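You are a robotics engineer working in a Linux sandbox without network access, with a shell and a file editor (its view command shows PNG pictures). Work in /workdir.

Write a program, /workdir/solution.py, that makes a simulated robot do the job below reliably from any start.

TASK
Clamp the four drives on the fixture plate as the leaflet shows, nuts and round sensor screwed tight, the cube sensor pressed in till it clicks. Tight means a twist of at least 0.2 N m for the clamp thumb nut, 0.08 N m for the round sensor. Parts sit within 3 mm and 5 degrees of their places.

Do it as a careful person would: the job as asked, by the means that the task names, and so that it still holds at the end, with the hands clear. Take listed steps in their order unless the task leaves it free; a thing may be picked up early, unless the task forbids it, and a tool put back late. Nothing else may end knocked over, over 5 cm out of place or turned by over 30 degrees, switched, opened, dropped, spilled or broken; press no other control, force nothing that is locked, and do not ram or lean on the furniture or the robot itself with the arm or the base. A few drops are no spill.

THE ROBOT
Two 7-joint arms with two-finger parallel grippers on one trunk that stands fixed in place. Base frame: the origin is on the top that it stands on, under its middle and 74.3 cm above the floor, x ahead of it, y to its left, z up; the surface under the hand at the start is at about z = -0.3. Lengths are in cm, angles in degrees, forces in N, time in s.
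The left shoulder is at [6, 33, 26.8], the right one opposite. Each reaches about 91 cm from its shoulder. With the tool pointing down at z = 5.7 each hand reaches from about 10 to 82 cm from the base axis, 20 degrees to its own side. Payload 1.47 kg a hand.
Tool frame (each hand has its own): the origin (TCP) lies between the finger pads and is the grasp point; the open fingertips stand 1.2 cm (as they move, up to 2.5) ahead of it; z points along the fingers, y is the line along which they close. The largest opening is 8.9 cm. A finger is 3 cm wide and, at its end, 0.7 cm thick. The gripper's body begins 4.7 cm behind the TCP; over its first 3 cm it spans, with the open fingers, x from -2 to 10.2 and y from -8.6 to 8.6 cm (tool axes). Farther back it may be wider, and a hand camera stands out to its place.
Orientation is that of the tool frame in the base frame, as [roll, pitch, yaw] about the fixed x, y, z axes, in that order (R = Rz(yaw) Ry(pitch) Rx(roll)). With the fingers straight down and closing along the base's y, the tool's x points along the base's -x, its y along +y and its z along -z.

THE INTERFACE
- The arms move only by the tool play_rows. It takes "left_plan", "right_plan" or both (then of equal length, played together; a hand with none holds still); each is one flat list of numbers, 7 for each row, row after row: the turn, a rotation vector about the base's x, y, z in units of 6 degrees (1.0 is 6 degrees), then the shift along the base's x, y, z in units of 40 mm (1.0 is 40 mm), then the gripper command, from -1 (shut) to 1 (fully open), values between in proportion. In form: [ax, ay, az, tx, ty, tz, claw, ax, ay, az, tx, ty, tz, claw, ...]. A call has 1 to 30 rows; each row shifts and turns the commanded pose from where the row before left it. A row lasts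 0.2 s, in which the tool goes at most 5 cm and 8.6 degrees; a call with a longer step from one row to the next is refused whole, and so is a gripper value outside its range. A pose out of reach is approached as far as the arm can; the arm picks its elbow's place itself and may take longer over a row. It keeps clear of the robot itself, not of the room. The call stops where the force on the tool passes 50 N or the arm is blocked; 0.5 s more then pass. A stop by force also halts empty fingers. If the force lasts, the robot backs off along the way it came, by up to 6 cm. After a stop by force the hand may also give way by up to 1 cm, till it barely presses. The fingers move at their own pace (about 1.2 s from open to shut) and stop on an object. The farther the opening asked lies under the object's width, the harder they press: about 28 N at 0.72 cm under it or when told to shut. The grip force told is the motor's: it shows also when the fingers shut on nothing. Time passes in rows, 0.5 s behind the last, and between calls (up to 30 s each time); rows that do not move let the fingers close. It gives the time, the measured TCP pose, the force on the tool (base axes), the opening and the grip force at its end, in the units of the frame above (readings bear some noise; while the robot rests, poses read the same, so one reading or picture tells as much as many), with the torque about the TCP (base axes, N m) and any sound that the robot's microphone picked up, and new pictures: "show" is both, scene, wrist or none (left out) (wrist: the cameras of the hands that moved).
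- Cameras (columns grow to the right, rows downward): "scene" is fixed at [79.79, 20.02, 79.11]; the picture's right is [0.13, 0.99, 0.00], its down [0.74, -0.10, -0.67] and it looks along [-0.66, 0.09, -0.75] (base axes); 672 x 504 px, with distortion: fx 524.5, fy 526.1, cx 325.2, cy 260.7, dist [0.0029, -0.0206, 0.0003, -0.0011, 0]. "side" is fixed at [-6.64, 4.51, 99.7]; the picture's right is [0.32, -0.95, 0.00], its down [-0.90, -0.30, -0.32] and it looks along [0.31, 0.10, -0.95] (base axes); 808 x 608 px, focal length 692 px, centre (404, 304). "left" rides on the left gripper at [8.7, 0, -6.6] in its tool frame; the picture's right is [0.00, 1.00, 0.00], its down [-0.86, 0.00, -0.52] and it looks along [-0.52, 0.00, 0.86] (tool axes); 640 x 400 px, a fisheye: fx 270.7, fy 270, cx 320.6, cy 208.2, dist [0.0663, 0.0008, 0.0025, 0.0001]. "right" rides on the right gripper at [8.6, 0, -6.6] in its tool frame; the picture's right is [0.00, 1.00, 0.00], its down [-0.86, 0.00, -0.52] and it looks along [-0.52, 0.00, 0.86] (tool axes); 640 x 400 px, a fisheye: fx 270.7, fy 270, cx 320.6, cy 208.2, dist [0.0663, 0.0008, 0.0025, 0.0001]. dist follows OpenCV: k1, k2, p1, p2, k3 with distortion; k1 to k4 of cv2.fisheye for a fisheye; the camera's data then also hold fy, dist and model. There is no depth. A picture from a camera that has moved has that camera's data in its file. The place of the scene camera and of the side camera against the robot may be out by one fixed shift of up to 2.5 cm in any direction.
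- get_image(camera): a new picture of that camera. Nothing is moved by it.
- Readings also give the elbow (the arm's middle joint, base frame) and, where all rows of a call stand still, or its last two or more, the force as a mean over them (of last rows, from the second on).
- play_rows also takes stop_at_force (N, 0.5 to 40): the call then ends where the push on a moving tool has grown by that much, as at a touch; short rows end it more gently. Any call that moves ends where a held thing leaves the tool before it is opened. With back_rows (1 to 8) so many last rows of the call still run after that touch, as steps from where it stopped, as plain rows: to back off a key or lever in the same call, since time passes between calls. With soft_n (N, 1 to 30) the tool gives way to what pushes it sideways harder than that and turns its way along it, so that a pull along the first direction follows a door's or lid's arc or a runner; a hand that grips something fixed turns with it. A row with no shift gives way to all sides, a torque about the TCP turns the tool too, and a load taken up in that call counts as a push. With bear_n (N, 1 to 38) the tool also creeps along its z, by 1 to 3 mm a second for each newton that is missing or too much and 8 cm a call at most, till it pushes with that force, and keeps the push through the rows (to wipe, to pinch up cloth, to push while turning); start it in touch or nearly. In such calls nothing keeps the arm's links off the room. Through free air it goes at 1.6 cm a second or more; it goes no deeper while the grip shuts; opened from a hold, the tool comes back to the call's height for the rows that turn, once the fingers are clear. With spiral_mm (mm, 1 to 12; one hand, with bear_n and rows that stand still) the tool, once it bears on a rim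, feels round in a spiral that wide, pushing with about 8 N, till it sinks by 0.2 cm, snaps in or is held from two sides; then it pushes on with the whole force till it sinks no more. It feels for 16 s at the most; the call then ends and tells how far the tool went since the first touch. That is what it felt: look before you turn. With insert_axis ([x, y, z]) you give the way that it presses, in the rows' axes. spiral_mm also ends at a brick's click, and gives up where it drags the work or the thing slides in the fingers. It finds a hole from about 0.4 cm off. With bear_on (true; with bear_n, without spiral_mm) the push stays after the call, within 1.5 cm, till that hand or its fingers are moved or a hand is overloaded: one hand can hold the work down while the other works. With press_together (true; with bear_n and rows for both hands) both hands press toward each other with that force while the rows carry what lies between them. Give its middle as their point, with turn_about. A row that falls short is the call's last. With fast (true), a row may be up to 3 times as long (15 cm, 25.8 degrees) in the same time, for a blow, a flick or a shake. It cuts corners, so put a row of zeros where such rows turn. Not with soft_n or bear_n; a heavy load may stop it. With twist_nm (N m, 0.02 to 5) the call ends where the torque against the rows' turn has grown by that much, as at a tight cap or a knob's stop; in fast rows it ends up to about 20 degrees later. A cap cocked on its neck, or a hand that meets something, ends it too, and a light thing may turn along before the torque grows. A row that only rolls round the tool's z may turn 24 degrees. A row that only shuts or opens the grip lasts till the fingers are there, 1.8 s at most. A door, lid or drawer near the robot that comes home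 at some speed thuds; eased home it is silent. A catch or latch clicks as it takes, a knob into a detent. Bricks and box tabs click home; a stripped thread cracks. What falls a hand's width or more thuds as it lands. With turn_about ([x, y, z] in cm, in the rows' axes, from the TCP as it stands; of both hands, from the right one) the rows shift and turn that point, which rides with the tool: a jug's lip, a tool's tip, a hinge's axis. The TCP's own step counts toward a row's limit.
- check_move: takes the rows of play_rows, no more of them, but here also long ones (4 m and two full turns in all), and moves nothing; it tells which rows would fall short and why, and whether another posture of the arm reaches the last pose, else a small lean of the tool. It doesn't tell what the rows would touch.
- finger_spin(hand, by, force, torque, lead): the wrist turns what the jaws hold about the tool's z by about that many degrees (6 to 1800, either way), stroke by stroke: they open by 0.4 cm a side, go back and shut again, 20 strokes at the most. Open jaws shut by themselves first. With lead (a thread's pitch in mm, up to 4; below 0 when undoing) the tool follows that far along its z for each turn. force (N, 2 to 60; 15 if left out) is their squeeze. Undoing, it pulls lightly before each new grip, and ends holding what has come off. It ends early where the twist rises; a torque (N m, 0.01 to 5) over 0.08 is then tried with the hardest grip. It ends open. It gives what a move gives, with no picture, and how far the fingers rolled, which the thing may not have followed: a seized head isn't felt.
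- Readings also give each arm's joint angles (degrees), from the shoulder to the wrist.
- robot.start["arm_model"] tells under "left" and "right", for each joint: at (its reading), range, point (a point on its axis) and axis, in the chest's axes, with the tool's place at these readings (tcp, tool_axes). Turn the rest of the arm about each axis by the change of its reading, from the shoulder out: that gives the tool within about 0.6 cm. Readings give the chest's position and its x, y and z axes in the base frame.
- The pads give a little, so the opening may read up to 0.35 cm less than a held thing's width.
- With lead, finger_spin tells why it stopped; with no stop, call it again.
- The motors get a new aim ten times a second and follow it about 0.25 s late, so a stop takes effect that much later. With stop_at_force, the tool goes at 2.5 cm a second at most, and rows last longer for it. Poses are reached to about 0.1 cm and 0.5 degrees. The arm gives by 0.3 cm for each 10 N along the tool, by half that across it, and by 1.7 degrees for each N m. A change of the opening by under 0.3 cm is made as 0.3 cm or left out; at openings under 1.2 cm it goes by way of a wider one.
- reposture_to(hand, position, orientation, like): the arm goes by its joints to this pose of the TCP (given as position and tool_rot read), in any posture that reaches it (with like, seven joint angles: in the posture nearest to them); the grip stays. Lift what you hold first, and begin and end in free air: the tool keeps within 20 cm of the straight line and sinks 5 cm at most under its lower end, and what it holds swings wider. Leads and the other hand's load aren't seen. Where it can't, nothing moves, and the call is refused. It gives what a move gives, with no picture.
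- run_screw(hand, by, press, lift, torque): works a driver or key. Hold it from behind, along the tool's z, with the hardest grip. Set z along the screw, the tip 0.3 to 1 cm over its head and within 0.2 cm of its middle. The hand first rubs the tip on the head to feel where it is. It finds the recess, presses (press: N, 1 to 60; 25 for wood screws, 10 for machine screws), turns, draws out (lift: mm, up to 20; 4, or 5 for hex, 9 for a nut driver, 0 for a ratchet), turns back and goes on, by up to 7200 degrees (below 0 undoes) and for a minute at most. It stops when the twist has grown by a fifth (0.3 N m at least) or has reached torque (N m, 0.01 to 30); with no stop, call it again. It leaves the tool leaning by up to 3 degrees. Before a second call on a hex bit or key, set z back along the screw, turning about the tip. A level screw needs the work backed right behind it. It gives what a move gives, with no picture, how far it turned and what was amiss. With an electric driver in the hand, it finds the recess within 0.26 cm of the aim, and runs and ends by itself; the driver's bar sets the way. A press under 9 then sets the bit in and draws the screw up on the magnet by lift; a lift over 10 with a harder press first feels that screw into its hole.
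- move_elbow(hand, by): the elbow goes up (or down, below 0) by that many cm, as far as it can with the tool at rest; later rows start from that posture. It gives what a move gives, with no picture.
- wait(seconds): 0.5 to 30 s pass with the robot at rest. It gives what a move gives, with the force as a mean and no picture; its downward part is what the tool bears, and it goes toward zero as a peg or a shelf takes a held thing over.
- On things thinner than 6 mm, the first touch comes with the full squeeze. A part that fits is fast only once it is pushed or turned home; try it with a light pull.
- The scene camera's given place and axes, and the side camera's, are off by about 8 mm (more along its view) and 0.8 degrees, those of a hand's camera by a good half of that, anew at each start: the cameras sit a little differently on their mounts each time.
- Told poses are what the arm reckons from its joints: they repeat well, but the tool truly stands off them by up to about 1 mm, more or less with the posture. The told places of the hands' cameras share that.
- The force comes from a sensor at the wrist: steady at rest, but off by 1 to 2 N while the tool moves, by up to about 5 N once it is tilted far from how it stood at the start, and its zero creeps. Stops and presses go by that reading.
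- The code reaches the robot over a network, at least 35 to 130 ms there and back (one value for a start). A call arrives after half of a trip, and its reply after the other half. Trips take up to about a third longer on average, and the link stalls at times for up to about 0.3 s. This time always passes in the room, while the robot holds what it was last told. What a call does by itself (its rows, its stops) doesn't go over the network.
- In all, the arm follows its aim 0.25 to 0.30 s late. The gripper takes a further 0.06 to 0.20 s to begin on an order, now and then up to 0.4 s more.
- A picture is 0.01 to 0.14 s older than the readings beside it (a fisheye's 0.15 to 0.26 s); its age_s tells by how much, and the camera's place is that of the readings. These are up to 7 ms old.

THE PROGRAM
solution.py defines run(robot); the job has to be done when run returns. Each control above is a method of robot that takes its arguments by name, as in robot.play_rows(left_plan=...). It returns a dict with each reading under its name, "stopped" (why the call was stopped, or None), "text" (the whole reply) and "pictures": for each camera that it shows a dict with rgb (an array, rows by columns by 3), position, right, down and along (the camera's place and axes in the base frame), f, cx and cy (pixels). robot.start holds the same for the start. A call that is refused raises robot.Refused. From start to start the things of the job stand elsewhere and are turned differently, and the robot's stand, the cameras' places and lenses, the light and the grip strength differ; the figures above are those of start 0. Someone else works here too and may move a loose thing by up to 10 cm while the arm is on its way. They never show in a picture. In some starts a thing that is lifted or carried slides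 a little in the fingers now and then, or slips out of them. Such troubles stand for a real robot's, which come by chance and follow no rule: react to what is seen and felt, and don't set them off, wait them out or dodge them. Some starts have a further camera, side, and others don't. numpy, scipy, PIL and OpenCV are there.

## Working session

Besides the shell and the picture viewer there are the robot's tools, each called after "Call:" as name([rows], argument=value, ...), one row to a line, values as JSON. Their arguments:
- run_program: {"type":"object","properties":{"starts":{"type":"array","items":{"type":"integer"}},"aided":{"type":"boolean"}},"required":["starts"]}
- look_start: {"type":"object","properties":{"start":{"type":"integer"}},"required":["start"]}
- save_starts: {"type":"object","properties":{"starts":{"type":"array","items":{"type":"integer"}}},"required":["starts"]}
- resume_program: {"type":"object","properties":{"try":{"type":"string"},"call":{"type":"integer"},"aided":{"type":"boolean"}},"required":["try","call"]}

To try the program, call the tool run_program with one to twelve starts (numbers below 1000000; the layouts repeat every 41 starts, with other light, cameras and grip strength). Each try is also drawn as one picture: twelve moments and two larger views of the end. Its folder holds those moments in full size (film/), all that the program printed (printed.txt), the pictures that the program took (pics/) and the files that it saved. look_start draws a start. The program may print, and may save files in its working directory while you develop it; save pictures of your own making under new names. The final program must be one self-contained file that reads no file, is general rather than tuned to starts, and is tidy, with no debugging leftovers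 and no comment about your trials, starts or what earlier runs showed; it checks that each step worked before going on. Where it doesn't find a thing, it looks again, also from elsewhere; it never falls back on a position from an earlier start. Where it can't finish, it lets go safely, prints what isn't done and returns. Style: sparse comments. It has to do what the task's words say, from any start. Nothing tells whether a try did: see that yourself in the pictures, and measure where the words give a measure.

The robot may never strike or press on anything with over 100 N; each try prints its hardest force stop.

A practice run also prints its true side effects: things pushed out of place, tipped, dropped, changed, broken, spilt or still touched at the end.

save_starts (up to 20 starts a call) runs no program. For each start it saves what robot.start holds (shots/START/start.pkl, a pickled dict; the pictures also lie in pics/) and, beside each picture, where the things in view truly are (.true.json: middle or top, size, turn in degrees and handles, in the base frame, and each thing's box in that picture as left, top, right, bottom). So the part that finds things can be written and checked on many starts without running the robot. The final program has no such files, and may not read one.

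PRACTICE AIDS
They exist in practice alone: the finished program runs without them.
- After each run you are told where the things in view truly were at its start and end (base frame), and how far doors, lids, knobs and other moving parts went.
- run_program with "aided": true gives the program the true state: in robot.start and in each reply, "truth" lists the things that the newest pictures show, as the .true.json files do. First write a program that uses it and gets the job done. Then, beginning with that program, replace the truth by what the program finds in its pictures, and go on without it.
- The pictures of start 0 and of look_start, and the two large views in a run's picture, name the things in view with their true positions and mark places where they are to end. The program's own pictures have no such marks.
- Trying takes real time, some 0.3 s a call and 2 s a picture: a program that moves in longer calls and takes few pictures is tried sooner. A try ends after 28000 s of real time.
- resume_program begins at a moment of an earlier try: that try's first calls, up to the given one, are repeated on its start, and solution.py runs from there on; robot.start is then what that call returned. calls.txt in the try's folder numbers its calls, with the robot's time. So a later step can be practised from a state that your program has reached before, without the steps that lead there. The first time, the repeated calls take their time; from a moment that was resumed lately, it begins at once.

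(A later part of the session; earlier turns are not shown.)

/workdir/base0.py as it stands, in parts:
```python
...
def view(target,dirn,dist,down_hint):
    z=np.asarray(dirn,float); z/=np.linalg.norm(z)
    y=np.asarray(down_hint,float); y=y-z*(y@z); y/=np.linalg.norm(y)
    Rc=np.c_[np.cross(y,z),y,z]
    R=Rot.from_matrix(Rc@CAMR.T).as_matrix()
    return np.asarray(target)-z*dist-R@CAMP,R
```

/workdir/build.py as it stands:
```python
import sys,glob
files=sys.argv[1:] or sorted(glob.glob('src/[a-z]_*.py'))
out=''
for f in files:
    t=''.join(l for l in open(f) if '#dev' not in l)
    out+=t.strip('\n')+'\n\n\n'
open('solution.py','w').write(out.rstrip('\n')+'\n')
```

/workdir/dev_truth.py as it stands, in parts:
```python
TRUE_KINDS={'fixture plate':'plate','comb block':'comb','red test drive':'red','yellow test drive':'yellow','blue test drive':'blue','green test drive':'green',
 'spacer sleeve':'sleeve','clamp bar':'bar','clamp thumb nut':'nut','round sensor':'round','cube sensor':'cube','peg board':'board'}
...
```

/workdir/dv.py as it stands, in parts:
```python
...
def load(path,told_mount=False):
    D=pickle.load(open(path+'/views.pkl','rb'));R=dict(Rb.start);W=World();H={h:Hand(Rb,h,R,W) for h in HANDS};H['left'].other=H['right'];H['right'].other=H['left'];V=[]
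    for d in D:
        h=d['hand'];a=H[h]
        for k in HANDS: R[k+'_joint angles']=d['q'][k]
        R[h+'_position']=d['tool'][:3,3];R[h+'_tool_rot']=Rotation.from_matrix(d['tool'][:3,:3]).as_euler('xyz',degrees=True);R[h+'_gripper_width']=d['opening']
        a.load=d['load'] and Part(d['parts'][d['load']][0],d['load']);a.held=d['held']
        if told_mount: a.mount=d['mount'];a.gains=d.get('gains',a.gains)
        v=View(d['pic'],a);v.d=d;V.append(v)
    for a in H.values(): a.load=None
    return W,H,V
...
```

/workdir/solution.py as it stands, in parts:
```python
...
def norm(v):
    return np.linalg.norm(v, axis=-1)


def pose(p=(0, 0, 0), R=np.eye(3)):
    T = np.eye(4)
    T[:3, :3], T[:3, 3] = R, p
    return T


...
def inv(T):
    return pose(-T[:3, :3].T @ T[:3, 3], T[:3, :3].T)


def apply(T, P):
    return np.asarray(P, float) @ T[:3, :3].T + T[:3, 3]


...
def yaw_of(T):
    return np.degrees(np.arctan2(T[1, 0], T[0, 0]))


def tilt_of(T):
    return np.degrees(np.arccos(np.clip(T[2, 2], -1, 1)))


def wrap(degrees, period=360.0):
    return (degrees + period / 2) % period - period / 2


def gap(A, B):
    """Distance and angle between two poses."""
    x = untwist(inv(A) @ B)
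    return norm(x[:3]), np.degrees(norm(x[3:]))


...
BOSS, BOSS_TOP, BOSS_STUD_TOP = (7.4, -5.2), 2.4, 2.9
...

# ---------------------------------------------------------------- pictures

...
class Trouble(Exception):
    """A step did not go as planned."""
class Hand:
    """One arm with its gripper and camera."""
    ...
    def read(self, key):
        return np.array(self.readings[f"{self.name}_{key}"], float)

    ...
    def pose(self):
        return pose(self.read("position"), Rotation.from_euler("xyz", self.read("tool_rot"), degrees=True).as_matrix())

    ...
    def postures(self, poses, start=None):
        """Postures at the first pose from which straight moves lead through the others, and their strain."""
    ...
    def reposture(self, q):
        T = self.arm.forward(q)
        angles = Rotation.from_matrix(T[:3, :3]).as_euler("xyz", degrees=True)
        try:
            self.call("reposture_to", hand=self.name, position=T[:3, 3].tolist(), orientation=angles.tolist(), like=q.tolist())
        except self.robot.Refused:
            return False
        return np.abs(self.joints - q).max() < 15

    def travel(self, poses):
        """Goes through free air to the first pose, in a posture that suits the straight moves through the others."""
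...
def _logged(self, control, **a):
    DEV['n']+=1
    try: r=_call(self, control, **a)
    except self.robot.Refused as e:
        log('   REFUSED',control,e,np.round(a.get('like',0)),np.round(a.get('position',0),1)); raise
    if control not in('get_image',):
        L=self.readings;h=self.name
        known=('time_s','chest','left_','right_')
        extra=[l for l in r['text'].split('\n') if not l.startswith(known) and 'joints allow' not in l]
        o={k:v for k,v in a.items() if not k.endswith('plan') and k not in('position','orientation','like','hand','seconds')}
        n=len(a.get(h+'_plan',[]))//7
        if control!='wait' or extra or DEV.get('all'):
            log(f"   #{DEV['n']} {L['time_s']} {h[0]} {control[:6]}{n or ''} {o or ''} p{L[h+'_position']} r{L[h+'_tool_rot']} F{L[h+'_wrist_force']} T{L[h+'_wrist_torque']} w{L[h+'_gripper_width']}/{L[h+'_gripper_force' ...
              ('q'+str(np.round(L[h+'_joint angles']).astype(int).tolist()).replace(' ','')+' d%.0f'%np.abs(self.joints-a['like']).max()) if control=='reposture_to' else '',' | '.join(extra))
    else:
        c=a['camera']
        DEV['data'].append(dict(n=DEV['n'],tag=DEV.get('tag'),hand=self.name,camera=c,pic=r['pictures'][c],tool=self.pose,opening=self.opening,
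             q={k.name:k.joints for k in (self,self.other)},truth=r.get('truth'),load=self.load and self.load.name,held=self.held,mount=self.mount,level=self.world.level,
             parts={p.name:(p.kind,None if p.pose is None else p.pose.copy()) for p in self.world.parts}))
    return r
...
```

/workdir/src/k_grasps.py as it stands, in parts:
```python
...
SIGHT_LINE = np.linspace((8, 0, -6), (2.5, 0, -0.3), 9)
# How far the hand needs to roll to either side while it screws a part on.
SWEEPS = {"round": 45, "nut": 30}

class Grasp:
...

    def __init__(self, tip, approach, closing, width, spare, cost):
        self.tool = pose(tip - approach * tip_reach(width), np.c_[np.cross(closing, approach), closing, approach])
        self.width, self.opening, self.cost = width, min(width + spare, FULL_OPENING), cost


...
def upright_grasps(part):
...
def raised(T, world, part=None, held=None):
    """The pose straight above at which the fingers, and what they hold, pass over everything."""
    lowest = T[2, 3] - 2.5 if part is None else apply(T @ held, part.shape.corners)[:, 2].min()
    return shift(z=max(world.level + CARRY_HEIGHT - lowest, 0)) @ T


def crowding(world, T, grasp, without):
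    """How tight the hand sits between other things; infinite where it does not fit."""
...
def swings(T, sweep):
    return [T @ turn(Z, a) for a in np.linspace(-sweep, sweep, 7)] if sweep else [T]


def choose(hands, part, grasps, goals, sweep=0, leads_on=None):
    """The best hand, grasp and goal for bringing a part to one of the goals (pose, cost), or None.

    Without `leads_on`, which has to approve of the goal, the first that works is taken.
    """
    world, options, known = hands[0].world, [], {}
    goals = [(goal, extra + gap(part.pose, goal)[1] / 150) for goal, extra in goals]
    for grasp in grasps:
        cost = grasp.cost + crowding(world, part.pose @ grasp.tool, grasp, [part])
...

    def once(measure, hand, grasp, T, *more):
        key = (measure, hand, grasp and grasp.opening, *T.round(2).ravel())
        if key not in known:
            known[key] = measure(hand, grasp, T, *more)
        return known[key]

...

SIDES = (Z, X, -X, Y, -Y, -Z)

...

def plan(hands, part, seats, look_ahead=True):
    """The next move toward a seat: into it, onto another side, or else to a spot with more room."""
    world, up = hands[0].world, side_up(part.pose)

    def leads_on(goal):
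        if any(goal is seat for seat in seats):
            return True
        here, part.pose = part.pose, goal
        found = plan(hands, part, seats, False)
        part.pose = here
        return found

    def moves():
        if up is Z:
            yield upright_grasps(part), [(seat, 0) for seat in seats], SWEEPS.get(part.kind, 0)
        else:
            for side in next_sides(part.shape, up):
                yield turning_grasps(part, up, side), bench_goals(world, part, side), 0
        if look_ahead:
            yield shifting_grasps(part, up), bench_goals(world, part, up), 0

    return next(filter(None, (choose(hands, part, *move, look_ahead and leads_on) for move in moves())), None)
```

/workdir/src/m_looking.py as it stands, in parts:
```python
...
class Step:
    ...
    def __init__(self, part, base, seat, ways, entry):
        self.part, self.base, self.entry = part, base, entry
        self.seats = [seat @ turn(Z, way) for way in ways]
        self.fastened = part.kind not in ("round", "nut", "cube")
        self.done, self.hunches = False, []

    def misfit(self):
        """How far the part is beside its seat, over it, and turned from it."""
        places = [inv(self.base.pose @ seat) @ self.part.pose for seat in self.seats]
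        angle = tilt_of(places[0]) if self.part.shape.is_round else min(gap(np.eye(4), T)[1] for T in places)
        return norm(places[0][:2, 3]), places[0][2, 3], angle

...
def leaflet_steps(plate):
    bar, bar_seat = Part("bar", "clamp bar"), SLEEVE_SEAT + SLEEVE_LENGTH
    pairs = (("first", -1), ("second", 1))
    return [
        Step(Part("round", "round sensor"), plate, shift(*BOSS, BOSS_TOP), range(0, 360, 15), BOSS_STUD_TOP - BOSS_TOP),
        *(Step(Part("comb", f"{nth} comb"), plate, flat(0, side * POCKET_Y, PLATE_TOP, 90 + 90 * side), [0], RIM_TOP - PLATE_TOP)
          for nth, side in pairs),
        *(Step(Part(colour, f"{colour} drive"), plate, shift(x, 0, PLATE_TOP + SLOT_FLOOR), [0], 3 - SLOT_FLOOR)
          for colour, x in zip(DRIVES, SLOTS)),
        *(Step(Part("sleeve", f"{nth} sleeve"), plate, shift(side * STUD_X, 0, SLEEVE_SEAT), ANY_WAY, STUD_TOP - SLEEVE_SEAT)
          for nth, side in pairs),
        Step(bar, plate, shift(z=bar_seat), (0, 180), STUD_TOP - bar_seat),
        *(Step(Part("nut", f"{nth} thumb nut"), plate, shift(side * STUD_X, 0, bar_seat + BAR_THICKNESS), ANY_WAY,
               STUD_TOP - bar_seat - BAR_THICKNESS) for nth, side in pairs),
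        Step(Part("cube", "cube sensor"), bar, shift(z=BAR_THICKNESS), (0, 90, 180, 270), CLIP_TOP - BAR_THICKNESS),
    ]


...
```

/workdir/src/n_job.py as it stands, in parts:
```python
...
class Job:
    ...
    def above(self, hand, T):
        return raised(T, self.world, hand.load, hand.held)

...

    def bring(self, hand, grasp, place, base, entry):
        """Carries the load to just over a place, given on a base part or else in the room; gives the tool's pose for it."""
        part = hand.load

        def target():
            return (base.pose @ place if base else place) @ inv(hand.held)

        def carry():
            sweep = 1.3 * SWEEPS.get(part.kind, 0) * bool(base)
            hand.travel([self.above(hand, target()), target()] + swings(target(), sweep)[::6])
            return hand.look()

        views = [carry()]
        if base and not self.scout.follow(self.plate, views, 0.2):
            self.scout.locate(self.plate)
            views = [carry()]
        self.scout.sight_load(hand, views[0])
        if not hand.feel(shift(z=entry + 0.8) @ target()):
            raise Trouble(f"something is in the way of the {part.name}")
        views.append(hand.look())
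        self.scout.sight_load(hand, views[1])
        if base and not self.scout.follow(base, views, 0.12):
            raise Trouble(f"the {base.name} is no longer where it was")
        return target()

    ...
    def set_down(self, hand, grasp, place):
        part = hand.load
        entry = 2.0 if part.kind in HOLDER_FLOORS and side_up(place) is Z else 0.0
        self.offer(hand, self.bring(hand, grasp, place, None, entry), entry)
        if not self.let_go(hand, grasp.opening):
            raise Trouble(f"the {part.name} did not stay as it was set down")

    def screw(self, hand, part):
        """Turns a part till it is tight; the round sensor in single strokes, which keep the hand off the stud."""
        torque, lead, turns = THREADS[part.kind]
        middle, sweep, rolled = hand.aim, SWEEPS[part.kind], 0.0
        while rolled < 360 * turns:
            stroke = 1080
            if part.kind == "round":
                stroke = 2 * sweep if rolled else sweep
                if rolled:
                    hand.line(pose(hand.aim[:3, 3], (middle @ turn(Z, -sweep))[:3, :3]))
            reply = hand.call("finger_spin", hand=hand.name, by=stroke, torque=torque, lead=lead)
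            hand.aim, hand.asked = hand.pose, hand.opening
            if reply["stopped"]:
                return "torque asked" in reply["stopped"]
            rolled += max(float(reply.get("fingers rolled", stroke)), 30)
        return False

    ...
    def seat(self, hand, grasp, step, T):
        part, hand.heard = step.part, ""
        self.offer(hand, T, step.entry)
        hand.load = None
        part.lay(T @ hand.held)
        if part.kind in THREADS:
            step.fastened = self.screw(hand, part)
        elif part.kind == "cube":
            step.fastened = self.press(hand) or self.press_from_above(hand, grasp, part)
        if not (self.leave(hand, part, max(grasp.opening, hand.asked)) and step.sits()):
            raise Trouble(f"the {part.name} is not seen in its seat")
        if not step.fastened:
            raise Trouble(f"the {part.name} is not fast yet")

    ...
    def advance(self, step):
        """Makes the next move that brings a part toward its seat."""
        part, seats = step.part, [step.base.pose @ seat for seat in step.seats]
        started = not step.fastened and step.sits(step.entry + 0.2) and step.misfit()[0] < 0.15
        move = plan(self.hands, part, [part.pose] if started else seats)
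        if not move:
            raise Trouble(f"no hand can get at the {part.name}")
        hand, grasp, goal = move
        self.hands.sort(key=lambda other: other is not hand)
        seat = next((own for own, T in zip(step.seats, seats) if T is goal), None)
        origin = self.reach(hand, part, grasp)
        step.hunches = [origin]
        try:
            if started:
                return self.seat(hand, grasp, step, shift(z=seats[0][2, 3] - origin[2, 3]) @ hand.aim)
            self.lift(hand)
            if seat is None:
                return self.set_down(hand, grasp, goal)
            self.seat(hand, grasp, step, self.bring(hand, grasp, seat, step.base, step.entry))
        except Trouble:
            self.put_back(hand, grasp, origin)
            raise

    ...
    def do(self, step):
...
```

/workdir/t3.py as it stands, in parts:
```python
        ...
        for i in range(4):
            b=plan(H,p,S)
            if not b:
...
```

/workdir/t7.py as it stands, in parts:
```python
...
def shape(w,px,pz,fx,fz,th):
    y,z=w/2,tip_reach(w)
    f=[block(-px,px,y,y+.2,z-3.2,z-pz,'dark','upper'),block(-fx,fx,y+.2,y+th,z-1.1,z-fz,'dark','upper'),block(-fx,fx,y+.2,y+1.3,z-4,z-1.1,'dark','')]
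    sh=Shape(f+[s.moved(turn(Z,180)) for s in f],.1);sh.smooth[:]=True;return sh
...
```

```bash
cd /workdir && python3 - <<'E'
import re
s=open('src/k_grasps.py').read()
s=s.replace('''# How far the hand needs to roll to either side while it screws a part on.
SWEEPS = {"round": 45, "nut": 30}''','''# How far the hand rolls to either side while it screws a part on, and with how little it can make do.
SWEEPS = {"round": (45, 30, 20, 10), "nut": (30,)}''')
s=s.replace('''def choose(hands, part, grasps, goals, sweep=0, leads_on=None):''','''def tightness(hand, part, grasp, T, sweep):
    return max(crowding(hand.world, swing, grasp, [part]) for swing in swings(T, sweep))


def arm_strain(hand, part, grasp, T, sweep):
    return hand.postures([raised(T, hand.world, part, inv(grasp.tool)), T] + swings(T, 1.3 * sweep)[::6])[1].min(initial=np.inf)


def seat_sweep(hands, part, seats):
    """The widest of a part's sweeps for which there is room at a seat; None if no hand gets there."""
    for sweep, grasp, seat in itertools.product(SWEEPS.get(part.kind, [0]), upright_grasps(part), seats):
        T = seat @ grasp.tool
        if np.isfinite(tightness(hands[0], part, grasp, T, sweep)):
            if any(np.isfinite(arm_strain(hand, part, grasp, T, sweep)) for hand in hands):
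                return sweep
    return None


def choose(hands, part, grasps, goals, sweep=0, leads_on=None):''')
a=s.index('    def once(measure');b=s.index('SIDES = (Z')
s=s[:a]+'''    def once(measure, hand, grasp, T, roll):
        key = (measure, hand, grasp.opening, roll, *T.round(2).ravel())
        if key not in known:
            known[key] = measure(hand, part, grasp, T, roll)
        return known[key]

    best, least, verdicts = None, np.inf, {}
    for cost, hand, grasp, goal in sorted(options, key=lambda option: option[0]):
        for measure, user, where, roll in ((arm_strain, hand, part.pose, 0), (tightness, hands[0], goal, sweep),
                                           (arm_strain, hand, goal, sweep)):
            if cost < least - 1:
                cost += once(measure, user, grasp, where @ grasp.tool, roll)
        if cost < least - 1:
            if not leads_on:
                return hand, grasp, goal
            if id(goal) not in verdicts:
                verdicts[id(goal)] = leads_on(goal)
            if verdicts[id(goal)]:
                best, least = (hand, grasp, goal), cost
    return best


'''+s[b:]
s=s.replace("def plan(hands, part, seats, look_ahead=True):","def plan(hands, part, seats, sweep, look_ahead=True):")
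s=s.replace("found = plan(hands, part, seats, False)","found = plan(hands, part, seats, sweep, False)")
s=s.replace("[(seat, 0) for seat in seats], SWEEPS.get(part.kind, 0)","[(seat, 0) for seat in seats], sweep")
open('src/k_grasps.py','w').write(s)

s=open('src/m_looking.py').read()
s=s.replace("range(0, 360, 15), BOSS_STUD_TOP","range(0, 360, 10), BOSS_STUD_TOP")
s=s.replace("self.done, self.hunches = False, []","self.done, self.hunches, self.sweep = False, [], 0")
open('src/m_looking.py','w').write(s)

s=open('src/n_job.py').read()
s=s.replace('''    def bring(self, hand, grasp, place, base, entry):''','''    def bring(self, hand, place, base, entry, sweep=0):''')
s=s.replace('''            sweep = 1.3 * SWEEPS.get(part.kind, 0) * bool(base)
            hand.travel([self.above(hand, target()), target()] + swings(target(), sweep)[::6])''','''            hand.travel([self.above(hand, target()), target()] + swings(target(), 1.3 * sweep)[::6])''')
s=s.replace("self.bring(hand, grasp, place, None, entry)","self.bring(hand, place, None, entry)")
s=s.replace("self.bring(hand, grasp, seat, step.base, step.entry)","self.bring(hand, seat, step.base, step.entry, step.sweep)")
s=s.replace("def screw(self, hand, part):","def screw(self, hand, part, sweep):")
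s=s.replace("middle, sweep, rolled = hand.aim, SWEEPS[part.kind], 0.0","middle, rolled = hand.aim, 0.0")
s=s.replace("self.screw(hand, part)","self.screw(hand, part, step.sweep)")
s=s.replace('''        move = plan(self.hands, part, [part.pose] if started else seats)
''','''        step.sweep = seat_sweep(self.hands, part, [part.pose] if started else seats)
        if step.sweep is None:
            raise Trouble(f"no hand can get at the seat of the {part.name}")
        move = plan(self.hands, part, [part.pose] if started else seats, step.sweep)
''')
open('src/n_job.py','w').write(s)
s=open('t3.py').read()
s=s.replace("b=plan(H,p,S)","sw=seat_sweep(H,p,S);b=sw is not None and plan(H,p,S,sw)\n            if k=='round' and sw!=45: o+=f'[{sw}]'")
open('t3.py','w').write(s)
E
cat > dev_log.py <<'E'
import time as _time, pickle as _pickle, traceback as _tb
_call = Hand.call
DEV={'n':0,'data':[],'log':open('log.txt','w'),'t0':_time.time(),'truth':[]}
np.set_printoptions(linewidth=200,suppress=True,precision=2)
def log(*a):
    print(*a,file=DEV['log'],flush=True)
def _logged(self, control, **a):
    try: r=_call(self, control, **a)
    except self.robot.Refused as e:
        log('   REFUSED',control,e,np.round(a.get('like',0)),np.round(a.get('position',0),1)); raise
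    DEV['n']+=1
    if control not in('get_image',):
        L=self.readings;h=self.name
        known=('time_s','chest','left_','right_')
        extra=[l for l in r['text'].split('\n') if not l.startswith(known) and 'joints allow' not in l]
        o={k:v for k,v in a.items() if not k.endswith('plan') and k not in('position','orientation','like','hand','seconds')}
        n=len(a.get(h+'_plan',[]))//7
        if control!='wait' or extra or DEV.get('all'):
            log(f"   #{DEV['n']} {L['time_s']} {h[0]} {control[:6]}{n or ''} {o or ''} p{L[h+'_position']} r{L[h+'_tool_rot']} F{L[h+'_wrist_force']} T{L[h+'_wrist_torque']} w{L[h+'_gripper_width']}/{L[h+'_gripper_force']}".replace(', ',',').replace("'",''),
              ('q'+str(np.round(L[h+'_joint angles']).astype(int).tolist()).replace(' ','')+' d%.0f'%np.abs(self.joints-a.get('like',self.joints)).max()) if control in('reposture_to','finger_spin') else '',' | '.join(extra))
    else:
        c=a['camera'];DEV['truth']=r.get('truth') or []
        DEV['data'].append(dict(n=DEV['n'],tag=DEV.get('tag'),hand=self.name,camera=c,pic={k:v for k,v in r['pictures'][c].items() if k!='rgb'},tool=self.pose,opening=self.opening,
             q={k.name:k.joints for k in (self,self.other)},truth=r.get('truth'),load=self.load and self.load.name,held=self.held,mount=self.mount,gains=self.gains,level=self.world.level,
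             parts={p.name:(p.kind,None if p.pose is None else p.pose.copy()) for p in self.world.parts}))
    return r
Hand.call=_logged
def dump():
    _pickle.dump(DEV['data'],open('views.pkl','wb'))
    if 'job' in DEV:
        J=DEV['job'];W=J.world
        _pickle.dump(DEV.get('states',[]),open('states.pkl','wb'))
def snapshot(tag):
    J=DEV['job'];W=J.world
    DEV.setdefault('states',[]).append(dict(n=DEV['n'],tag=tag,level=W.level,maps=(W.leaflets,W.bench,W.clutter,W.bare),parts=[(p.kind,p.name,p.pose,p.last_seen) for p in W.parts],
        hands=[(h.name,h.mount,h.gains,h.aim,h.asked) for h in J.hands],steps=[(s.done,s.fastened) for s in J.steps]))
def off(part,T):
    c=[t for t in DEV['truth'] if TRUE_KINDS.get(t['name'])==part.kind]
    if T is None or not c: return '-'
    m=apply(T,part.shape.centre);t=min(c,key=lambda t:norm(m-t['centre']))
    return 'off%s yaw%.1f tilt%.1f/%s'%(m-t['centre']+(part.kind=='board')*.8*Z,wrap(yaw_of(T)-t['yaw'],180),tilt_of(T),t['tilt'])
def patch(owner,name,after,before=None):
    f=owner[name] if isinstance(owner,dict) else getattr(owner,name)
    def g(*a,**k):
        t=_time.process_time()
        if before: before(*a,**k)
        r=f(*a,**k);DEV['dt']=_time.process_time()-t
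        try: after(r,*a,**k)
        except Exception: log(_tb.format_exc())
        return r
    owner.__setitem__(name,g) if isinstance(owner,dict) else setattr(owner,name,g)
def _surveyed(r,self):
    DEV['truth']=[t for d in DEV['data'] for t in d['truth'] or []]
    log('SURVEY level %.2f cpu %.0f'%(self.world.level,DEV['dt']))
    for p in self.world.parts: log('  s',p.name,None if p.pose is None else p.centre,off(p,p.pose))
patch(Scout,'survey',_surveyed)
patch(Scout,'fit',lambda f,self,part,views,T,aside,up=.08:log('  fit v%d'%(len(DEV['data'])-1),part.name,len(views),aside,'e%.2f p%.2f s%.2f n%.0f'%(f.edges,f.paint,f.score,f.evidence),'moved',apply(f.pose,part.shape.centre)-apply(T,part.shape.centre),off(part,f.pose)))
def _sl(r,self,hand,view):
    c,w,slid=self.note;T=view.tool@hand.held
    log('  load v%d'%(len(DEV['data'])-1),'close e%.2f n%.0f wide e%.2f'%(c.edges,c.evidence,w.edges),'SLID' if slid else '','by',apply(hand.held,hand.load.shape.centre)-apply(DEV['held'],hand.load.shape.centre),'%.1f'%gap(hand.held,DEV['held'])[1],off(hand.load,T))
patch(Scout,'sight_load',_sl,lambda self,hand,view:DEV.update(held=hand.held))
patch(Scout,'locate',lambda r,self,part,*a:log('LOCATED',part.name,part.centre,off(part,part.pose)),lambda self,part,*a:log('LOCATE',part.name))
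patch(Census,'find',lambda r,self,part,*a:log('  find',part.name,r,self.note[:2],self.note[2] and 's%.2f'%self.note[2].score,'%.0fs'%DEV['dt']))
def _plan(r,hands,part,seats,sweep,ahead=True):
    if ahead: log('PLAN',part.name,'sweep',sweep,r and (r[0].name,'cost %.1f'%r[1].cost,'open %.2f'%r[1].opening,'seat' if any(r[2] is s for s in seats) else 'bench',r[2][:3,3]),'%.0fs'%DEV['dt'])
patch(globals(),'plan',_plan)
def _do(self,step):
    DEV['tag']=step.part.name;log('STEP',step.part.name,'call',DEV['n'],'t',self.hands[0].readings['time_s']);snapshot(step.part.name);dump()
patch(Job,'do',lambda r,self,step:log('DONE',step.part.name,np.array(step.misfit())),_do)
patch(Job,'offer',lambda r,self,hand,T,entry:log('  offered',(hand.pose-T)[:3,3]),lambda self,hand,T,entry:log('  offer',T[:3,3]))
patch(Job,'__init__',lambda r,self,robot:DEV.update(job=self))
patch(Trouble,'__init__',lambda r,self,*a:log('TROUBLE',*a))
_run=run
def run(robot):
    try: _run(robot)
    except BaseException: log(_tb.format_exc());raise
    finally: log('END t',DEV['job'].hands[0].readings['time_s'],'real %.0f'%(_time.time()-DEV['t0']));dump()
E
cat > mk.sh <<'E'
#!/bin/bash
# dev build
head -2 dev_truth.py > /tmp/dev_kinds.py
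python3 build.py src/[a-z]_*.py /tmp/dev_kinds.py dev_log.py "$@" && python3 -m py_compile solution.py
E
chmod +x mk.sh
python3 - <<'E'
s=open('/workdir/dv.py').read()
s=s.replace("    for d in D:\n        h=d['hand']","    pics=[f for f in sorted(glob.glob(path+'/pics/*.png'),key=lambda f:int(os.path.basename(f).split('_')[0])) if not os.path.basename(f).startswith('000_')]\n    for i,d in enumerate(D):\n        if 'rgb' not in d['pic']: d['pic']['rgb']=cv2.imread(pics[i-len(D)] if path.endswith('!') else pics[i])[...,::-1].copy()\n        h=d['hand']")
open('/workdir/dv.py','w').write(s)
E
export OMP_NUM_THREADS=1; (python3 t3.py 0 14 18 > /tmp/a.txt 2>&1 & python3 t3.py 22 19 20 > /tmp/b.txt 2>&1; wait; cat /tmp/a.txt /tmp/b.txt); python3 -m pyflakes --version
```

```text
0  48
14 nu:l2l cu:l6ll 78
18  14
22 ro:[30]l[30]l2[30]l nu:l7l 34
19 ro:rrr 11
20 nu:l4l 11
python3.13: No module named pyflakes
```

```bash
cd /workdir && ./mk.sh && wc solution.py
```

```text
 1983 11562 96720 solution.py
```

Call:
run_program(starts=[1,0,14,6], aided=true)

```text
start 1: the program ran to its end; ended at 610 s after 391 calls; force stops 0; side effects: none; picture: runs/015_start1/film.png
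truly, at the start (base frame, cm): fixture plate middle [22.4, 10.1, 5.2], turned -28.0 degrees; comb block middle [49.6, 24.7, 1.1], turned -80.0 degrees; comb block middle [47.0, -5.6, 1.1], turned 75.0 degrees; red test drive middle [30.0, 25.9, 3.7], turned -99.0 degrees; yellow test drive middle [30.8, 31.0, 3.7], turned -99.0 degrees; blue test drive middle [29.6, 23.3, 3.7], turned -99.0 degrees; green test drive middle [30.4, 28.5, 3.7], turned -99.0 degrees; spacer sleeve middle [37.9, -5.5, 3.9], turned -95.0 degrees; spacer sleeve middle [37.4, -11.1, 3.9], turned -95.0 degrees; clamp bar middle [41.9, 7.8, 0.4], turned -95.0 degrees; clamp thumb nut middle [35.9, -15.9, 0.6], turned -107.0 degrees; clamp thumb nut middle [15.5, -16.3, 0.6], turned 89.0 degrees; round sensor middle [36.3, 10.2, 0.4], turned 171.0 degrees; cube sensor middle [42.6, -16.2, 0.4], turned -84.0 degrees; drive fixture leaflet middle [61.5, 0.3, 12.9], turned -95.0 degrees; peg board middle [31.5, -7.7, 0.7], turned -95.0 degrees
truly, at the end (base frame, cm): fixture plate middle [22.4, 10.1, 5.2], turned -28.0 degrees; comb block middle [49.6, 24.7, 1.1], turned -80.0 degrees; comb block middle [47.0, -5.6, 1.1], turned 75.0 degrees; red test drive middle [30.0, 25.9, 3.7], turned -99.0 degrees; yellow test drive middle [30.8, 31.0, 3.7], turned -99.0 degrees; blue test drive middle [29.6, 23.3, 3.7], turned -99.0 degrees; green test drive middle [30.4, 28.5, 3.7], turned -99.0 degrees; spacer sleeve middle [37.9, -5.5, 3.9], turned -95.0 degrees; spacer sleeve middle [37.4, -11.1, 3.9], turned -95.0 degrees; clamp bar middle [41.9, 7.8, 0.4], turned -95.0 degrees; clamp thumb nut middle [35.9, -15.9, 0.6], turned -107.0 degrees; clamp thumb nut middle [15.5, -16.3, 0.6], turned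 89.0 degrees; round sensor middle [42.0, 23.0, 1.2], turned -111.0 degrees; cube sensor middle [42.6, -16.2, 0.4], turned -84.0 degrees
Trying again: the round sensor did not stay as it was set down.
Trying again: the round sensor is not to be seen.
Trying again: the round sensor is not to be seen.
Trying again: the round sensor is not to be seen.
Trying again: the round sensor is not to be seen.
Trying again: the round sensor is not to be seen.
Trying again: the round sensor is not to be seen.
Stopping: the round sensor is not to be seen.
Not done: round sensor, first comb, second comb, red drive, yellow drive, blue drive, green drive, first sleeve, second sleeve, clamp bar, first thumb nut, second thumb nut, cube sensor.

start 0: the program ran to its end; ended at 577 s after 368 calls; force stops 0; side effects: none; picture: runs/015_start0/film.png
truly, at the start (base frame, cm): fixture plate middle [14.3, 13.6, 5.4], turned -83.0 degrees; comb block middle [40.9, 31.6, 1.2], turned -66.0 degrees; comb block middle [37.2, 11.9, 1.2], turned 130.0 degrees; red test drive middle [24.6, 34.4, 3.8], turned -82.0 degrees; yellow test drive middle [23.9, 39.5, 3.8], turned -82.0 degrees; blue test drive middle [24.9, 31.8, 3.8], turned -82.0 degrees; green test drive middle [24.2, 37.0, 3.8], turned -82.0 degrees; spacer sleeve middle [37.0, 3.1, 4.0], turned -85.0 degrees; spacer sleeve middle [37.6, -2.4, 4.0], turned -85.0 degrees; clamp bar middle [35.3, 27.1, 0.6], turned -85.0 degrees; clamp thumb nut middle [17.2, -0.3, 0.7], turned 52.0 degrees; clamp thumb nut middle [37.0, -7.1, 0.7], turned 153.0 degrees; round sensor middle [29.1, 25.9, 0.6], turned 59.0 degrees; cube sensor middle [47.5, -3.0, 0.5], turned -179.0 degrees; peg board middle [31.1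, -0.2, 0.8], turned -85.0 degrees; memory strip middle [32.3, -12.6, 1.9], turned 5.0 degrees
truly, at the end (base frame, cm): fixture plate middle [14.3, 13.6, 5.4], turned -83.0 degrees; comb block middle [40.9, 31.6, 1.2], turned -66.0 degrees; comb block middle [37.2, 11.9, 1.2], turned 130.0 degrees; red test drive middle [24.6, 34.4, 3.8], turned -82.0 degrees; yellow test drive middle [23.9, 39.5, 3.8], turned -82.0 degrees; blue test drive middle [24.9, 31.8, 3.8], turned -82.0 degrees; green test drive middle [24.2, 37.0, 3.8], turned -82.0 degrees; spacer sleeve middle [37.0, 3.1, 4.0], turned -85.0 degrees; spacer sleeve middle [37.6, -2.4, 4.0], turned -85.0 degrees; clamp bar middle [35.3, 27.1, 0.6], turned -85.0 degrees; clamp thumb nut middle [17.2, -0.3, 0.7], turned 52.0 degrees; clamp thumb nut middle [37.0, -7.1, 0.7], turned 153.0 degrees; round sensor middle [27.4, 20.3, 1.3], turned 11.0 degrees; cube sensor middle [47.5, -3.0, 0.5], turned -179.0 degrees
Trying again: the round sensor did not stay as it was set down.
Trying again: the round sensor is not to be seen.
Trying again: the round sensor is not to be seen.
Trying again: the round sensor is not to be seen.
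Trying again: the round sensor is not to be seen.
Trying again: the round sensor is not to be seen.
Trying again: the round sensor is not to be seen.
Stopping: the round sensor is not to be seen.
Not done: round sensor, first comb, second comb, red drive, yellow drive, blue drive, green drive, first sleeve, second sleeve, clamp bar, first thumb nut, second thumb nut, cube sensor.

start 14: the program ran to its end; ended at 524 s after 296 calls; force stops 0; side effects: none; picture: runs/015_start14/film.png
truly, at the start (base frame, cm): fixture plate middle [20.3, 17.3, 5.6], turned 172.0 degrees; comb block middle [43.6, 21.9, 1.5], turned -115.0 degrees; comb block middle [42.0, 3.8, 1.5], turned 78.0 degrees; red test drive middle [27.0, 31.0, 4.1], turned -105.0 degrees; yellow test drive middle [28.3, 36.0, 4.1], turned -105.0 degrees; blue test drive middle [26.3, 28.5, 4.1], turned -105.0 degrees; green test drive middle [27.7, 33.5, 4.1], turned -105.0 degrees; spacer sleeve middle [32.3, -1.1, 4.2], turned -95.0 degrees; spacer sleeve middle [31.9, -6.7, 4.2], turned -95.0 degrees; clamp bar middle [36.9, 18.8, 0.8], turned -97.0 degrees; clamp thumb nut middle [13.8, -7.8, 0.9], turned -132.0 degrees; clamp thumb nut middle [26.3, -10.2, 0.9], turned -138.0 degrees; round sensor middle [33.8, 5.1, 0.8], turned 124.0 degrees; cube sensor middle [14.4, 6.3, 0.8], turned -150.0 degrees; drive fixture leaflet middle [57.1, 11.9, 13.2], turned -95.0 degrees; peg board middle [25.9, -3.4, 1.1], turned -95.0 degrees
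truly, at the end (base frame, cm): fixture plate middle [20.3, 17.3, 5.6], turned 172.0 degrees; comb block middle [43.6, 21.9, 1.5], turned -115.0 degrees; comb block middle [42.2, 3.8, 1.5], turned 78.0 degrees; red test drive middle [27.0, 31.0, 4.1], turned -105.0 degrees; yellow test drive middle [28.3, 36.0, 4.1], turned -105.0 degrees; blue test drive middle [26.3, 28.5, 4.1], turned -105.0 degrees; green test drive middle [27.7, 33.5, 4.1], turned -105.0 degrees; spacer sleeve middle [32.3, -1.1, 4.2], turned -95.0 degrees; spacer sleeve middle [31.9, -6.7, 4.2], turned -95.0 degrees; clamp bar middle [36.9, 18.8, 0.8], turned -97.0 degrees; clamp thumb nut middle [13.8, -7.8, 0.9], turned -132.0 degrees; clamp thumb nut middle [26.3, -10.2, 0.9], turned -138.0 degrees; round sensor middle [40.8, -13.3, 1.5], turned 70.0 degrees; cube sensor middle [14.4, 6.3, 0.8], turned -150.0 degrees
Trying again: the round sensor did not stay as it was set down.
Trying again: the round sensor is not to be seen.
Trying again: the round sensor is not to be seen.
Trying again: the round sensor is not to be seen.
Trying again: the round sensor is not to be seen.
Trying again: no hand can get at the round sensor.
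Trying again: no hand can get at the round sensor.
Stopping: no hand can get at the round sensor.
Not done: round sensor, first comb, second comb, red drive, yellow drive, blue drive, green drive, first sleeve, second sleeve, clamp bar, first thumb nut, second thumb nut, cube sensor.

start 6: the program ran to its end; ended at 659 s after 412 calls; force stops 0; side effects: none; picture: runs/015_start6/film.png
truly, at the start (base frame, cm): fixture plate middle [23.4, 46.2, 5.5], turned -177.0 degrees; comb block middle [38.4, 64.2, 1.4], turned 79.0 degrees; comb block middle [44.7, 46.1, 1.4], turned -90.0 degrees; red test drive middle [18.5, 63.3, 4.0], turned -129.0 degrees; yellow test drive middle [21.8, 67.4, 4.0], turned -129.0 degrees; blue test drive middle [16.9, 61.3, 4.0], turned -129.0 degrees; green test drive middle [20.2, 65.3, 4.0], turned -129.0 degrees; spacer sleeve middle [43.0, 32.6, 4.1], turned -97.0 degrees; spacer sleeve middle [42.3, 27.0, 4.1], turned -97.0 degrees; clamp bar middle [38.5, 48.1, 0.7], turned -98.0 degrees; clamp thumb nut middle [22.8, 31.3, 0.8], turned -82.0 degrees; clamp thumb nut middle [22.7, 23.6, 0.8], turned -43.0 degrees; round sensor middle [35.9, 29.6, 1.3], turned -82.0 degrees; cube sensor middle [35.1, 21.9, 0.7], turned -126.0 degrees; memory strip middle [29.3, 10.2, 2.0], turned -3.0 degrees; memory strip middle [29.4, 12.6, 2.0], turned -3.0 degrees
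truly, at the end (base frame, cm): fixture plate middle [23.4, 46.2, 5.5], turned -177.0 degrees; comb block middle [38.4, 64.2, 1.4], turned 79.0 degrees; comb block middle [44.7, 46.1, 1.4], turned -90.0 degrees; red test drive middle [18.5, 63.3, 4.0], turned -129.0 degrees; yellow test drive middle [21.8, 67.4, 4.0], turned -129.0 degrees; blue test drive middle [16.9, 61.3, 4.0], turned -129.0 degrees; green test drive middle [20.2, 65.3, 4.0], turned -129.0 degrees; spacer sleeve middle [43.0, 32.6, 4.1], turned -97.0 degrees; spacer sleeve middle [42.3, 27.0, 4.1], turned -97.0 degrees; clamp bar middle [38.5, 48.1, 0.7], turned -98.0 degrees; clamp thumb nut middle [22.8, 31.3, 0.8], turned -82.0 degrees; clamp thumb nut middle [22.7, 23.6, 0.8], turned -43.0 degrees; round sensor middle [15.7, 15.7, 1.4], turned 164.0 degrees; cube sensor middle [35.1, 21.9, 0.7], turned -126.0 degrees
Trying again: the round sensor did not stay as it was set down.
Trying again: the round sensor is not to be seen.
Trying again: the round sensor is not to be seen.
Trying again: the round sensor is not to be seen.
Trying again: the round sensor is not to be seen.
Trying again: the round sensor is not to be seen.
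Trying again: the round sensor is not to be seen.
Stopping: the round sensor is not to be seen.
Not done: round sensor, first comb, second comb, red drive, yellow drive, blue drive, green drive, first sleeve, second sleeve, clamp bar, first thumb nut, second thumb nut, cube sensor.
```

```bash
cd /workdir && grep -v '^   #' runs/015_start1/log.txt | head -48 | cut -c1-200; awk '/STEP/{f=1} f' runs/015_start1/log.txt | grep '^   #' | head -22 | cut -c1-220
```

```text
Traceback (most recent call last):
  File "solution.py", line 1954, in g
    try: after(r,*a,**k)
         ~~~~~^^^^^^^^^^
  File "solution.py", line 1969, in <lambda>
    patch(Census,'find',lambda r,self,part,*a:log('  find',part.name,r,self.note[:2],self.note[2] and 's%.2f'%self.note[2].score,'%.0fs'%DEV['dt']))
                                                                       ^^^^^^^^^
AttributeError: 'Census' object has no attribute 'note'

Traceback (most recent call last):
  File "solution.py", line 1954, in g
    try: after(r,*a,**k)
         ~~~~~^^^^^^^^^^
  File "solution.py", line 1969, in <lambda>
    patch(Census,'find',lambda r,self,part,*a:log('  find',part.name,r,self.note[:2],self.note[2] and 's%.2f'%self.note[2].score,'%.0fs'%DEV['dt']))
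                                                                       ^^^^^^^^^
AttributeError: 'Census' object has no attribute 'note'

Traceback (most recent call last):
  File "solution.py", line 1954, in g
    try: after(r,*a,**k)
         ~~~~~^^^^^^^^^^
  File "solution.py", line 1969, in <lambda>
    patch(Census,'find',lambda r,self,part,*a:log('  find',part.name,r,self.note[:2],self.note[2] and 's%.2f'%self.note[2].score,'%.0fs'%DEV['dt']))
                                                                       ^^^^^^^^^
AttributeError: 'Census' object has no attribute 'note'

Traceback (most recent call last):
  File "solution.py", line 1954, in g
    try: after(r,*a,**k)
         ~~~~~^^^^^^^^^^
  File "solution.py", line 1969, in <lambda>
    patch(Census,'find',lambda r,self,part,*a:log('  find',part.name,r,self.note[:2],self.note[2] and 's%.2f'%self.note[2].score,'%.0fs'%DEV['dt']))
                                                                       ^^^^^^^^^
AttributeError: 'Census' object has no attribute 'note'

Traceback (most recent call last):
  File "solution.py", line 1954, in g
    try: after(r,*a,**k)
         ~~~~~^^^^^^^^^^
  File "solution.py", line 1969, in <lambda>
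    patch(Census,'find',lambda r,self,part,*a:log('  find',part.name,r,self.note[:2],self.note[2] and 's%.2f'%self.note[2].score,'%.0fs'%DEV['dt']))
                                                                       ^^^^^^^^^
AttributeError: 'Census' object has no attribute 'note'

Traceback (most recent call last):
  File "solution.py", line 1954, in g
    try: after(r,*a,**k)
```

```bash
cd /workdir && sed -i "s/if '#dev' not in l)/if '#dev' not in l or (sys.argv[1:] and 'import' not in l))/" build.py && cat > lg.sh <<'E'
#!/bin/bash
# lg.sh RUN START : the log without calls
grep -E '^(  (fit|s|load|offer|offered|find) |[A-Z]{3})' runs/$1_start$2/log.txt | cut -c1-${3:-170}
E
chmod +x lg.sh; ./lg.sh 015 1 | head -50; ./lg.sh 015 0 | sed -n 18,32p;  ./lg.sh 015 6 | sed -n 18,32p
```

```text
SURVEY level -0.50 cpu 18
  s fixture plate [22.38 10.15  5.13] off[-0.02  0.05 -0.07] yaw0.4 tilt0.2/0
  s round sensor [36.29 10.2   0.49] off[-0.01 -0.    0.09] yaw8.0 tilt93.0/93
  s first comb [49.5  24.76  1.26] off[-0.1   0.06  0.16] yaw0.2 tilt0.6/0
  s second comb [46.94 -5.57  1.17] off[-0.06  0.03  0.07] yaw-0.3 tilt0.6/0
  s red drive [30.   25.94  3.77] off[-0.    0.04  0.07] yaw-0.0 tilt0.2/0
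  s yellow drive [30.81 31.07  3.78] off[0.01 0.07 0.08] yaw-0.0 tilt0.2/0
  s blue drive [29.59 23.37  3.76] off[-0.01  0.07  0.06] yaw-0.0 tilt0.2/0
  s green drive [30.4  28.51  3.77] off[0.   0.01 0.07] yaw-0.0 tilt0.2/0
  s first sleeve [37.89 -5.48  3.83] off[-0.01  0.02 -0.07] yaw0.1 tilt0.3/0
  s second sleeve [ 37.41 -11.06   3.8 ] off[ 0.01  0.04 -0.1 ] yaw0.1 tilt0.3/0
  s clamp bar [41.88  7.82  0.37] off[-0.02  0.02 -0.03] yaw-0.2 tilt0.4/0
  s first thumb nut [ 35.92 -15.95   0.58] off[ 0.02 -0.05 -0.02] yaw85.8 tilt2.6/0
  s second thumb nut [ 15.45 -16.28   0.61] off[-0.05  0.02  0.01] yaw-21.2 tilt1.4/0
  s cube sensor [ 42.49 -16.28   0.56] off[-0.11 -0.08  0.16] yaw-30.4 tilt80.8/90
  s rack [30.19 27.23  0.87] -
  s board [31.47 -7.72 -0.14] off[-0.03 -0.02 -0.04] yaw0.1 tilt0.3/0
STEP round sensor call 37 t 50.0
PLAN round sensor sweep 45 ('left', 'cost 0.0', 'open 2.78', 'bench', array([40.66, 22.03,  0.32])) 1s
  fit v11 round sensor 1 0.25 e0.65 p0.63 s0.41 n44 moved [ 0.03  0.   -0.01] off[0.01 0.   0.08] yaw8.9 tilt93.2/93
  fit v12 round sensor 1 0.25 e0.69 p0.83 s0.58 n68 moved [-0.01  0.02 -0.04] off[0.   0.03 0.04] yaw7.8 tilt93.5/93
  fit v12 round sensor 2 0.08 e0.68 p0.72 s0.49 n112 moved [ 0.    0.   -0.01] off[0.01 0.03 0.03] yaw7.9 tilt93.6/93
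  offer [41.99 22.8   2.18]
  offered [ 0.07 -0.07  0.2 ]
  fit v15 round sensor 1 0.08 e0.72 p0.87 s0.63 n68 moved [-0.02  0.07 -0.11] off[0.04 0.   0.01] yaw6.9 tilt94.6/93
PLAN round sensor sweep 45 ('left', 'cost 0.0', 'open 3.08', 'bench', array([42. , 22.8, -0.5])) 2s
  fit v16 round sensor 1 0.25 e0.62 p0.69 s0.43 n54 moved [-0.1   0.    0.01] off[-0.06  0.    0.02] yaw8.0 tilt93.6/93
  fit v17 round sensor 1 0.25 e0.45 p0.84 s0.38 n68 moved [-0.04 -0.06  0.05] off[-0.1  -0.06  0.08] yaw7.5 tilt93.0/93
  fit v17 round sensor 2 0.08 e0.52 p0.76 s0.39 n123 moved [0.12 0.09 0.05] off[0.02 0.02 0.13] yaw7.8 tilt92.7/93
  offer [42.   20.59  2.26]
  offered [-0.01  0.    0.19]
  fit v20 round sensor 1 0.08 e0.34 p0.47 s0.16 n47 moved [-0.    0.08  0.02] off[-0.01 -0.13  0.06] yaw-67.3 tilt1.2/0
TROUBLE the round sensor did not stay as it was set down
LOCATE round sensor
  fit v24 round sensor 4 0.25 e0.37 p0.26 s0.10 n117 moved [-0.01  0.17 -0.03] off[-0.03 -0.04  0.01] yaw-62.5 tilt0.6/0
  fit v24 round sensor 4 0.25 e0.19 p0.03 s0.01 n122 moved [-0.1   0.06 -0.45] off[-0.08 -0.12 -1.12] yaw43.7 tilt96.6/0
  fit v24 round sensor 4 0.25 e0.14 p0.00 s0.00 n79 moved [-0.03  0.02  0.12] off[-15.51 -20.87   2.34] yaw82.9 tilt4.9/0
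  fit v24 round sensor 4 0.25 e0.14 p0.00 s0.00 n73 moved [-0.29  0.45 -0.14] off[-15.77 -20.44   2.58] yaw80.7 tilt5.0/0
  fit v24 first comb 4 0.25 e0.67 p0.96 s0.64 n482 moved [-0.   -0.04  0.01] off[-0.1   0.02  0.18] yaw0.3 tilt1.0/0
  fit v24 red drive 4 0.25 e0.88 p0.92 s0.81 n185 moved [ 0.   -0.02 -0.01] off[-0.    0.02  0.05] yaw-0.0 tilt0.3/0
  fit v24 yellow drive 4 0.25 e0.80 p0.84 s0.67 n181 moved [ 0.03 -0.06 -0.01] off[0.04 0.02 0.07] yaw-0.2 tilt0.2/0
  fit v24 blue drive 4 0.25 e0.84 p0.85 s0.71 n194 moved [ 0.02 -0.03 -0.  ] off[0.01 0.04 0.06] yaw0.0 tilt0.1/0
  fit v24 green drive 4 0.25 e0.83 p0.61 s0.50 n179 moved [ 0.01 -0.03 -0.01] off[ 0.01 -0.02  0.06] yaw0.0 tilt0.2/0
  fit v24 clamp bar 4 0.25 e0.86 p0.98 s0.84 n348 moved [-0.03 -0.01  0.07] off[-0.04  0.01  0.04] yaw-0.2 tilt0.3/0
  fit v24 rack 4 0.25 e0.79 p0.70 s0.55 n259 moved [-0.01 -0.03  0.01] -
  fit v35 fixture plate 11 0.25 e0.65 p1.00 s0.65 n869 moved [ 0.02 -0.01 -0.08] off[ 0.    0.04 -0.15] yaw0.4 tilt0.2/0
  fit v35 round sensor 11 0.25 e0.20 p0.01 s0.00 n114 moved [-0.09  0.07  0.  ] off[-0.07 -0.11 -0.67] yaw59.1 tilt92.5/0
  fit v35 round sensor 11 0.25 e0.16 p0.00 s0.00 n87 moved [-0.03 -0.15 -0.34] off[-15.5  -21.04   1.89] yaw81.4 tilt1.0/0
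  fit v35 round sensor 11 0.25 e0.16 p0.00 s0.00 n89 moved [-0.02 -0.15 -0.68] off[-15.49 -21.03   2.04] yaw81.6 tilt2.5/0
  fit v35 first comb 11 0.25 e0.69 p0.93 s0.64 n423 moved [-0.01  0.02  0.01] off[-0.11  0.04  0.19] yaw0.1 tilt1.1/0
STEP round sensor call 37 t 44.8
PLAN round sensor sweep 10 ('left', 'cost 0.0', 'open 3.08', 'bench', array([27.6 , 20.4 , -0.28])) 7s
  fit v11 round sensor 1 0.25 e0.53 p0.63 s0.33 n52 moved [ 0.   -0.06  0.01] off[0.01 0.05 0.01] yaw7.7 tilt89.9/93
  fit v12 round sensor 1 0.25 e0.42 p0.80 s0.33 n71 moved [0.06 0.01 0.04] off[0.07 0.05 0.06] yaw6.8 tilt91.6/93
  fit v12 round sensor 2 0.08 e0.46 p0.69 s0.32 n123 moved [-0.04  0.01 -0.02] off[0.03 0.06 0.04] yaw7.1 tilt91.7/93
  offer [29.48 21.48  2.5 ]
  offered [-0.05 -0.02  0.06]
  fit v15 round sensor 1 0.08 e0.27 p0.42 s0.11 n49 moved [-0.09  0.03 -0.11] off[ 0.07  0.1  -0.09] yaw-71.0 tilt2.4/0
TROUBLE the round sensor did not stay as it was set down
LOCATE round sensor
  fit v19 fixture plate 4 0.25 e0.49 p0.96 s0.47 n908 moved [-0.03 -0.03 -0.09] off[-0.05  0.02 -0.14] yaw0.0 tilt0.1/0
  fit v19 round sensor 4 0.25 e0.26 p0.07 s0.02 n117 moved [-0.19  0.01 -0.07] off[-0.03  0.09 -0.04] yaw-66.2 tilt0.3/0
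  fit v19 round sensor 4 0.25 e0.00 p0.00 s0.00 n122 moved [-0.06 -0.01 -0.06] off[ 1.68  5.65 -0.72] yaw54.1 tilt91.8/0
  fit v19 round sensor 4 0.25 e0.07 p0.00 s0.00 n61 moved [ 0.13  0.04 -0.01] off[-17.26 -14.59   2.36] yaw86.9 tilt1.8/0
  fit v19 round sensor 4 0.25 e0.06 p0.00 s0.00 n63 moved [ 0.14  0.1  -0.3 ] off[-17.24 -14.52   2.57] yaw82.3 tilt2.0/0
STEP round sensor call 49 t 66.6
PLAN round sensor sweep 45 ('left', 'cost 5.0', 'open 4.00', 'bench', array([43.2 , 18.35,  0.55])) 1s
  fit v15 round sensor 1 0.25 e0.64 p0.90 s0.58 n38 moved [-0.   -0.02 -0.02] off[0.02 0.06 0.05] yaw89.7 tilt95.2/95
  fit v16 round sensor 1 0.25 e0.58 p0.90 s0.52 n57 moved [0.02 0.03 0.01] off[0.04 0.08 0.05] yaw-89.7 tilt94.4/95
  fit v16 round sensor 2 0.08 e0.60 p0.91 s0.55 n94 moved [-0.03 -0.02  0.02] off[0.01 0.07 0.07] yaw89.8 tilt94.4/95
  offer [43.11 16.78  2.91]
  offered [-0.01  0.02  0.24]
  fit v19 round sensor 1 0.08 e0.67 p0.77 s0.52 n49 moved [ 0.25 -0.03  0.02] off[-0.07 -0.    0.11] yaw7.1 tilt92.4/93
PLAN round sensor sweep 45 ('left', 'cost 0.0', 'open 3.08', 'bench', array([15.6 , 15.6 , -0.27])) 1s
  fit v20 round sensor 1 0.25 e0.60 p0.69 s0.41 n54 moved [-0.01 -0.11 -0.02] off[-0.08 -0.11  0.09] yaw7.0 tilt92.3/93
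  fit v21 round sensor 1 0.25 e0.42 p0.77 s0.32 n69 moved [ 0.02 -0.14  0.04] off[-0.07 -0.26  0.13] yaw6.7 tilt91.4/93
  fit v21 round sensor 2 0.08 e0.48 p0.73 s0.35 n122 moved [-0.    0.12 -0.04] off[-0.07 -0.13  0.09] yaw6.7 tilt91.6/93
  offer [13.38 15.6   2.49]
  offered [0.02 0.05 0.28]
  fit v24 round sensor 1 0.08 e0.31 p0.42 s0.13 n44 moved [ 0.04  0.01 -0.05] off[-0.04 -0.04  0.12] yaw-73.2 tilt1.7/0
```

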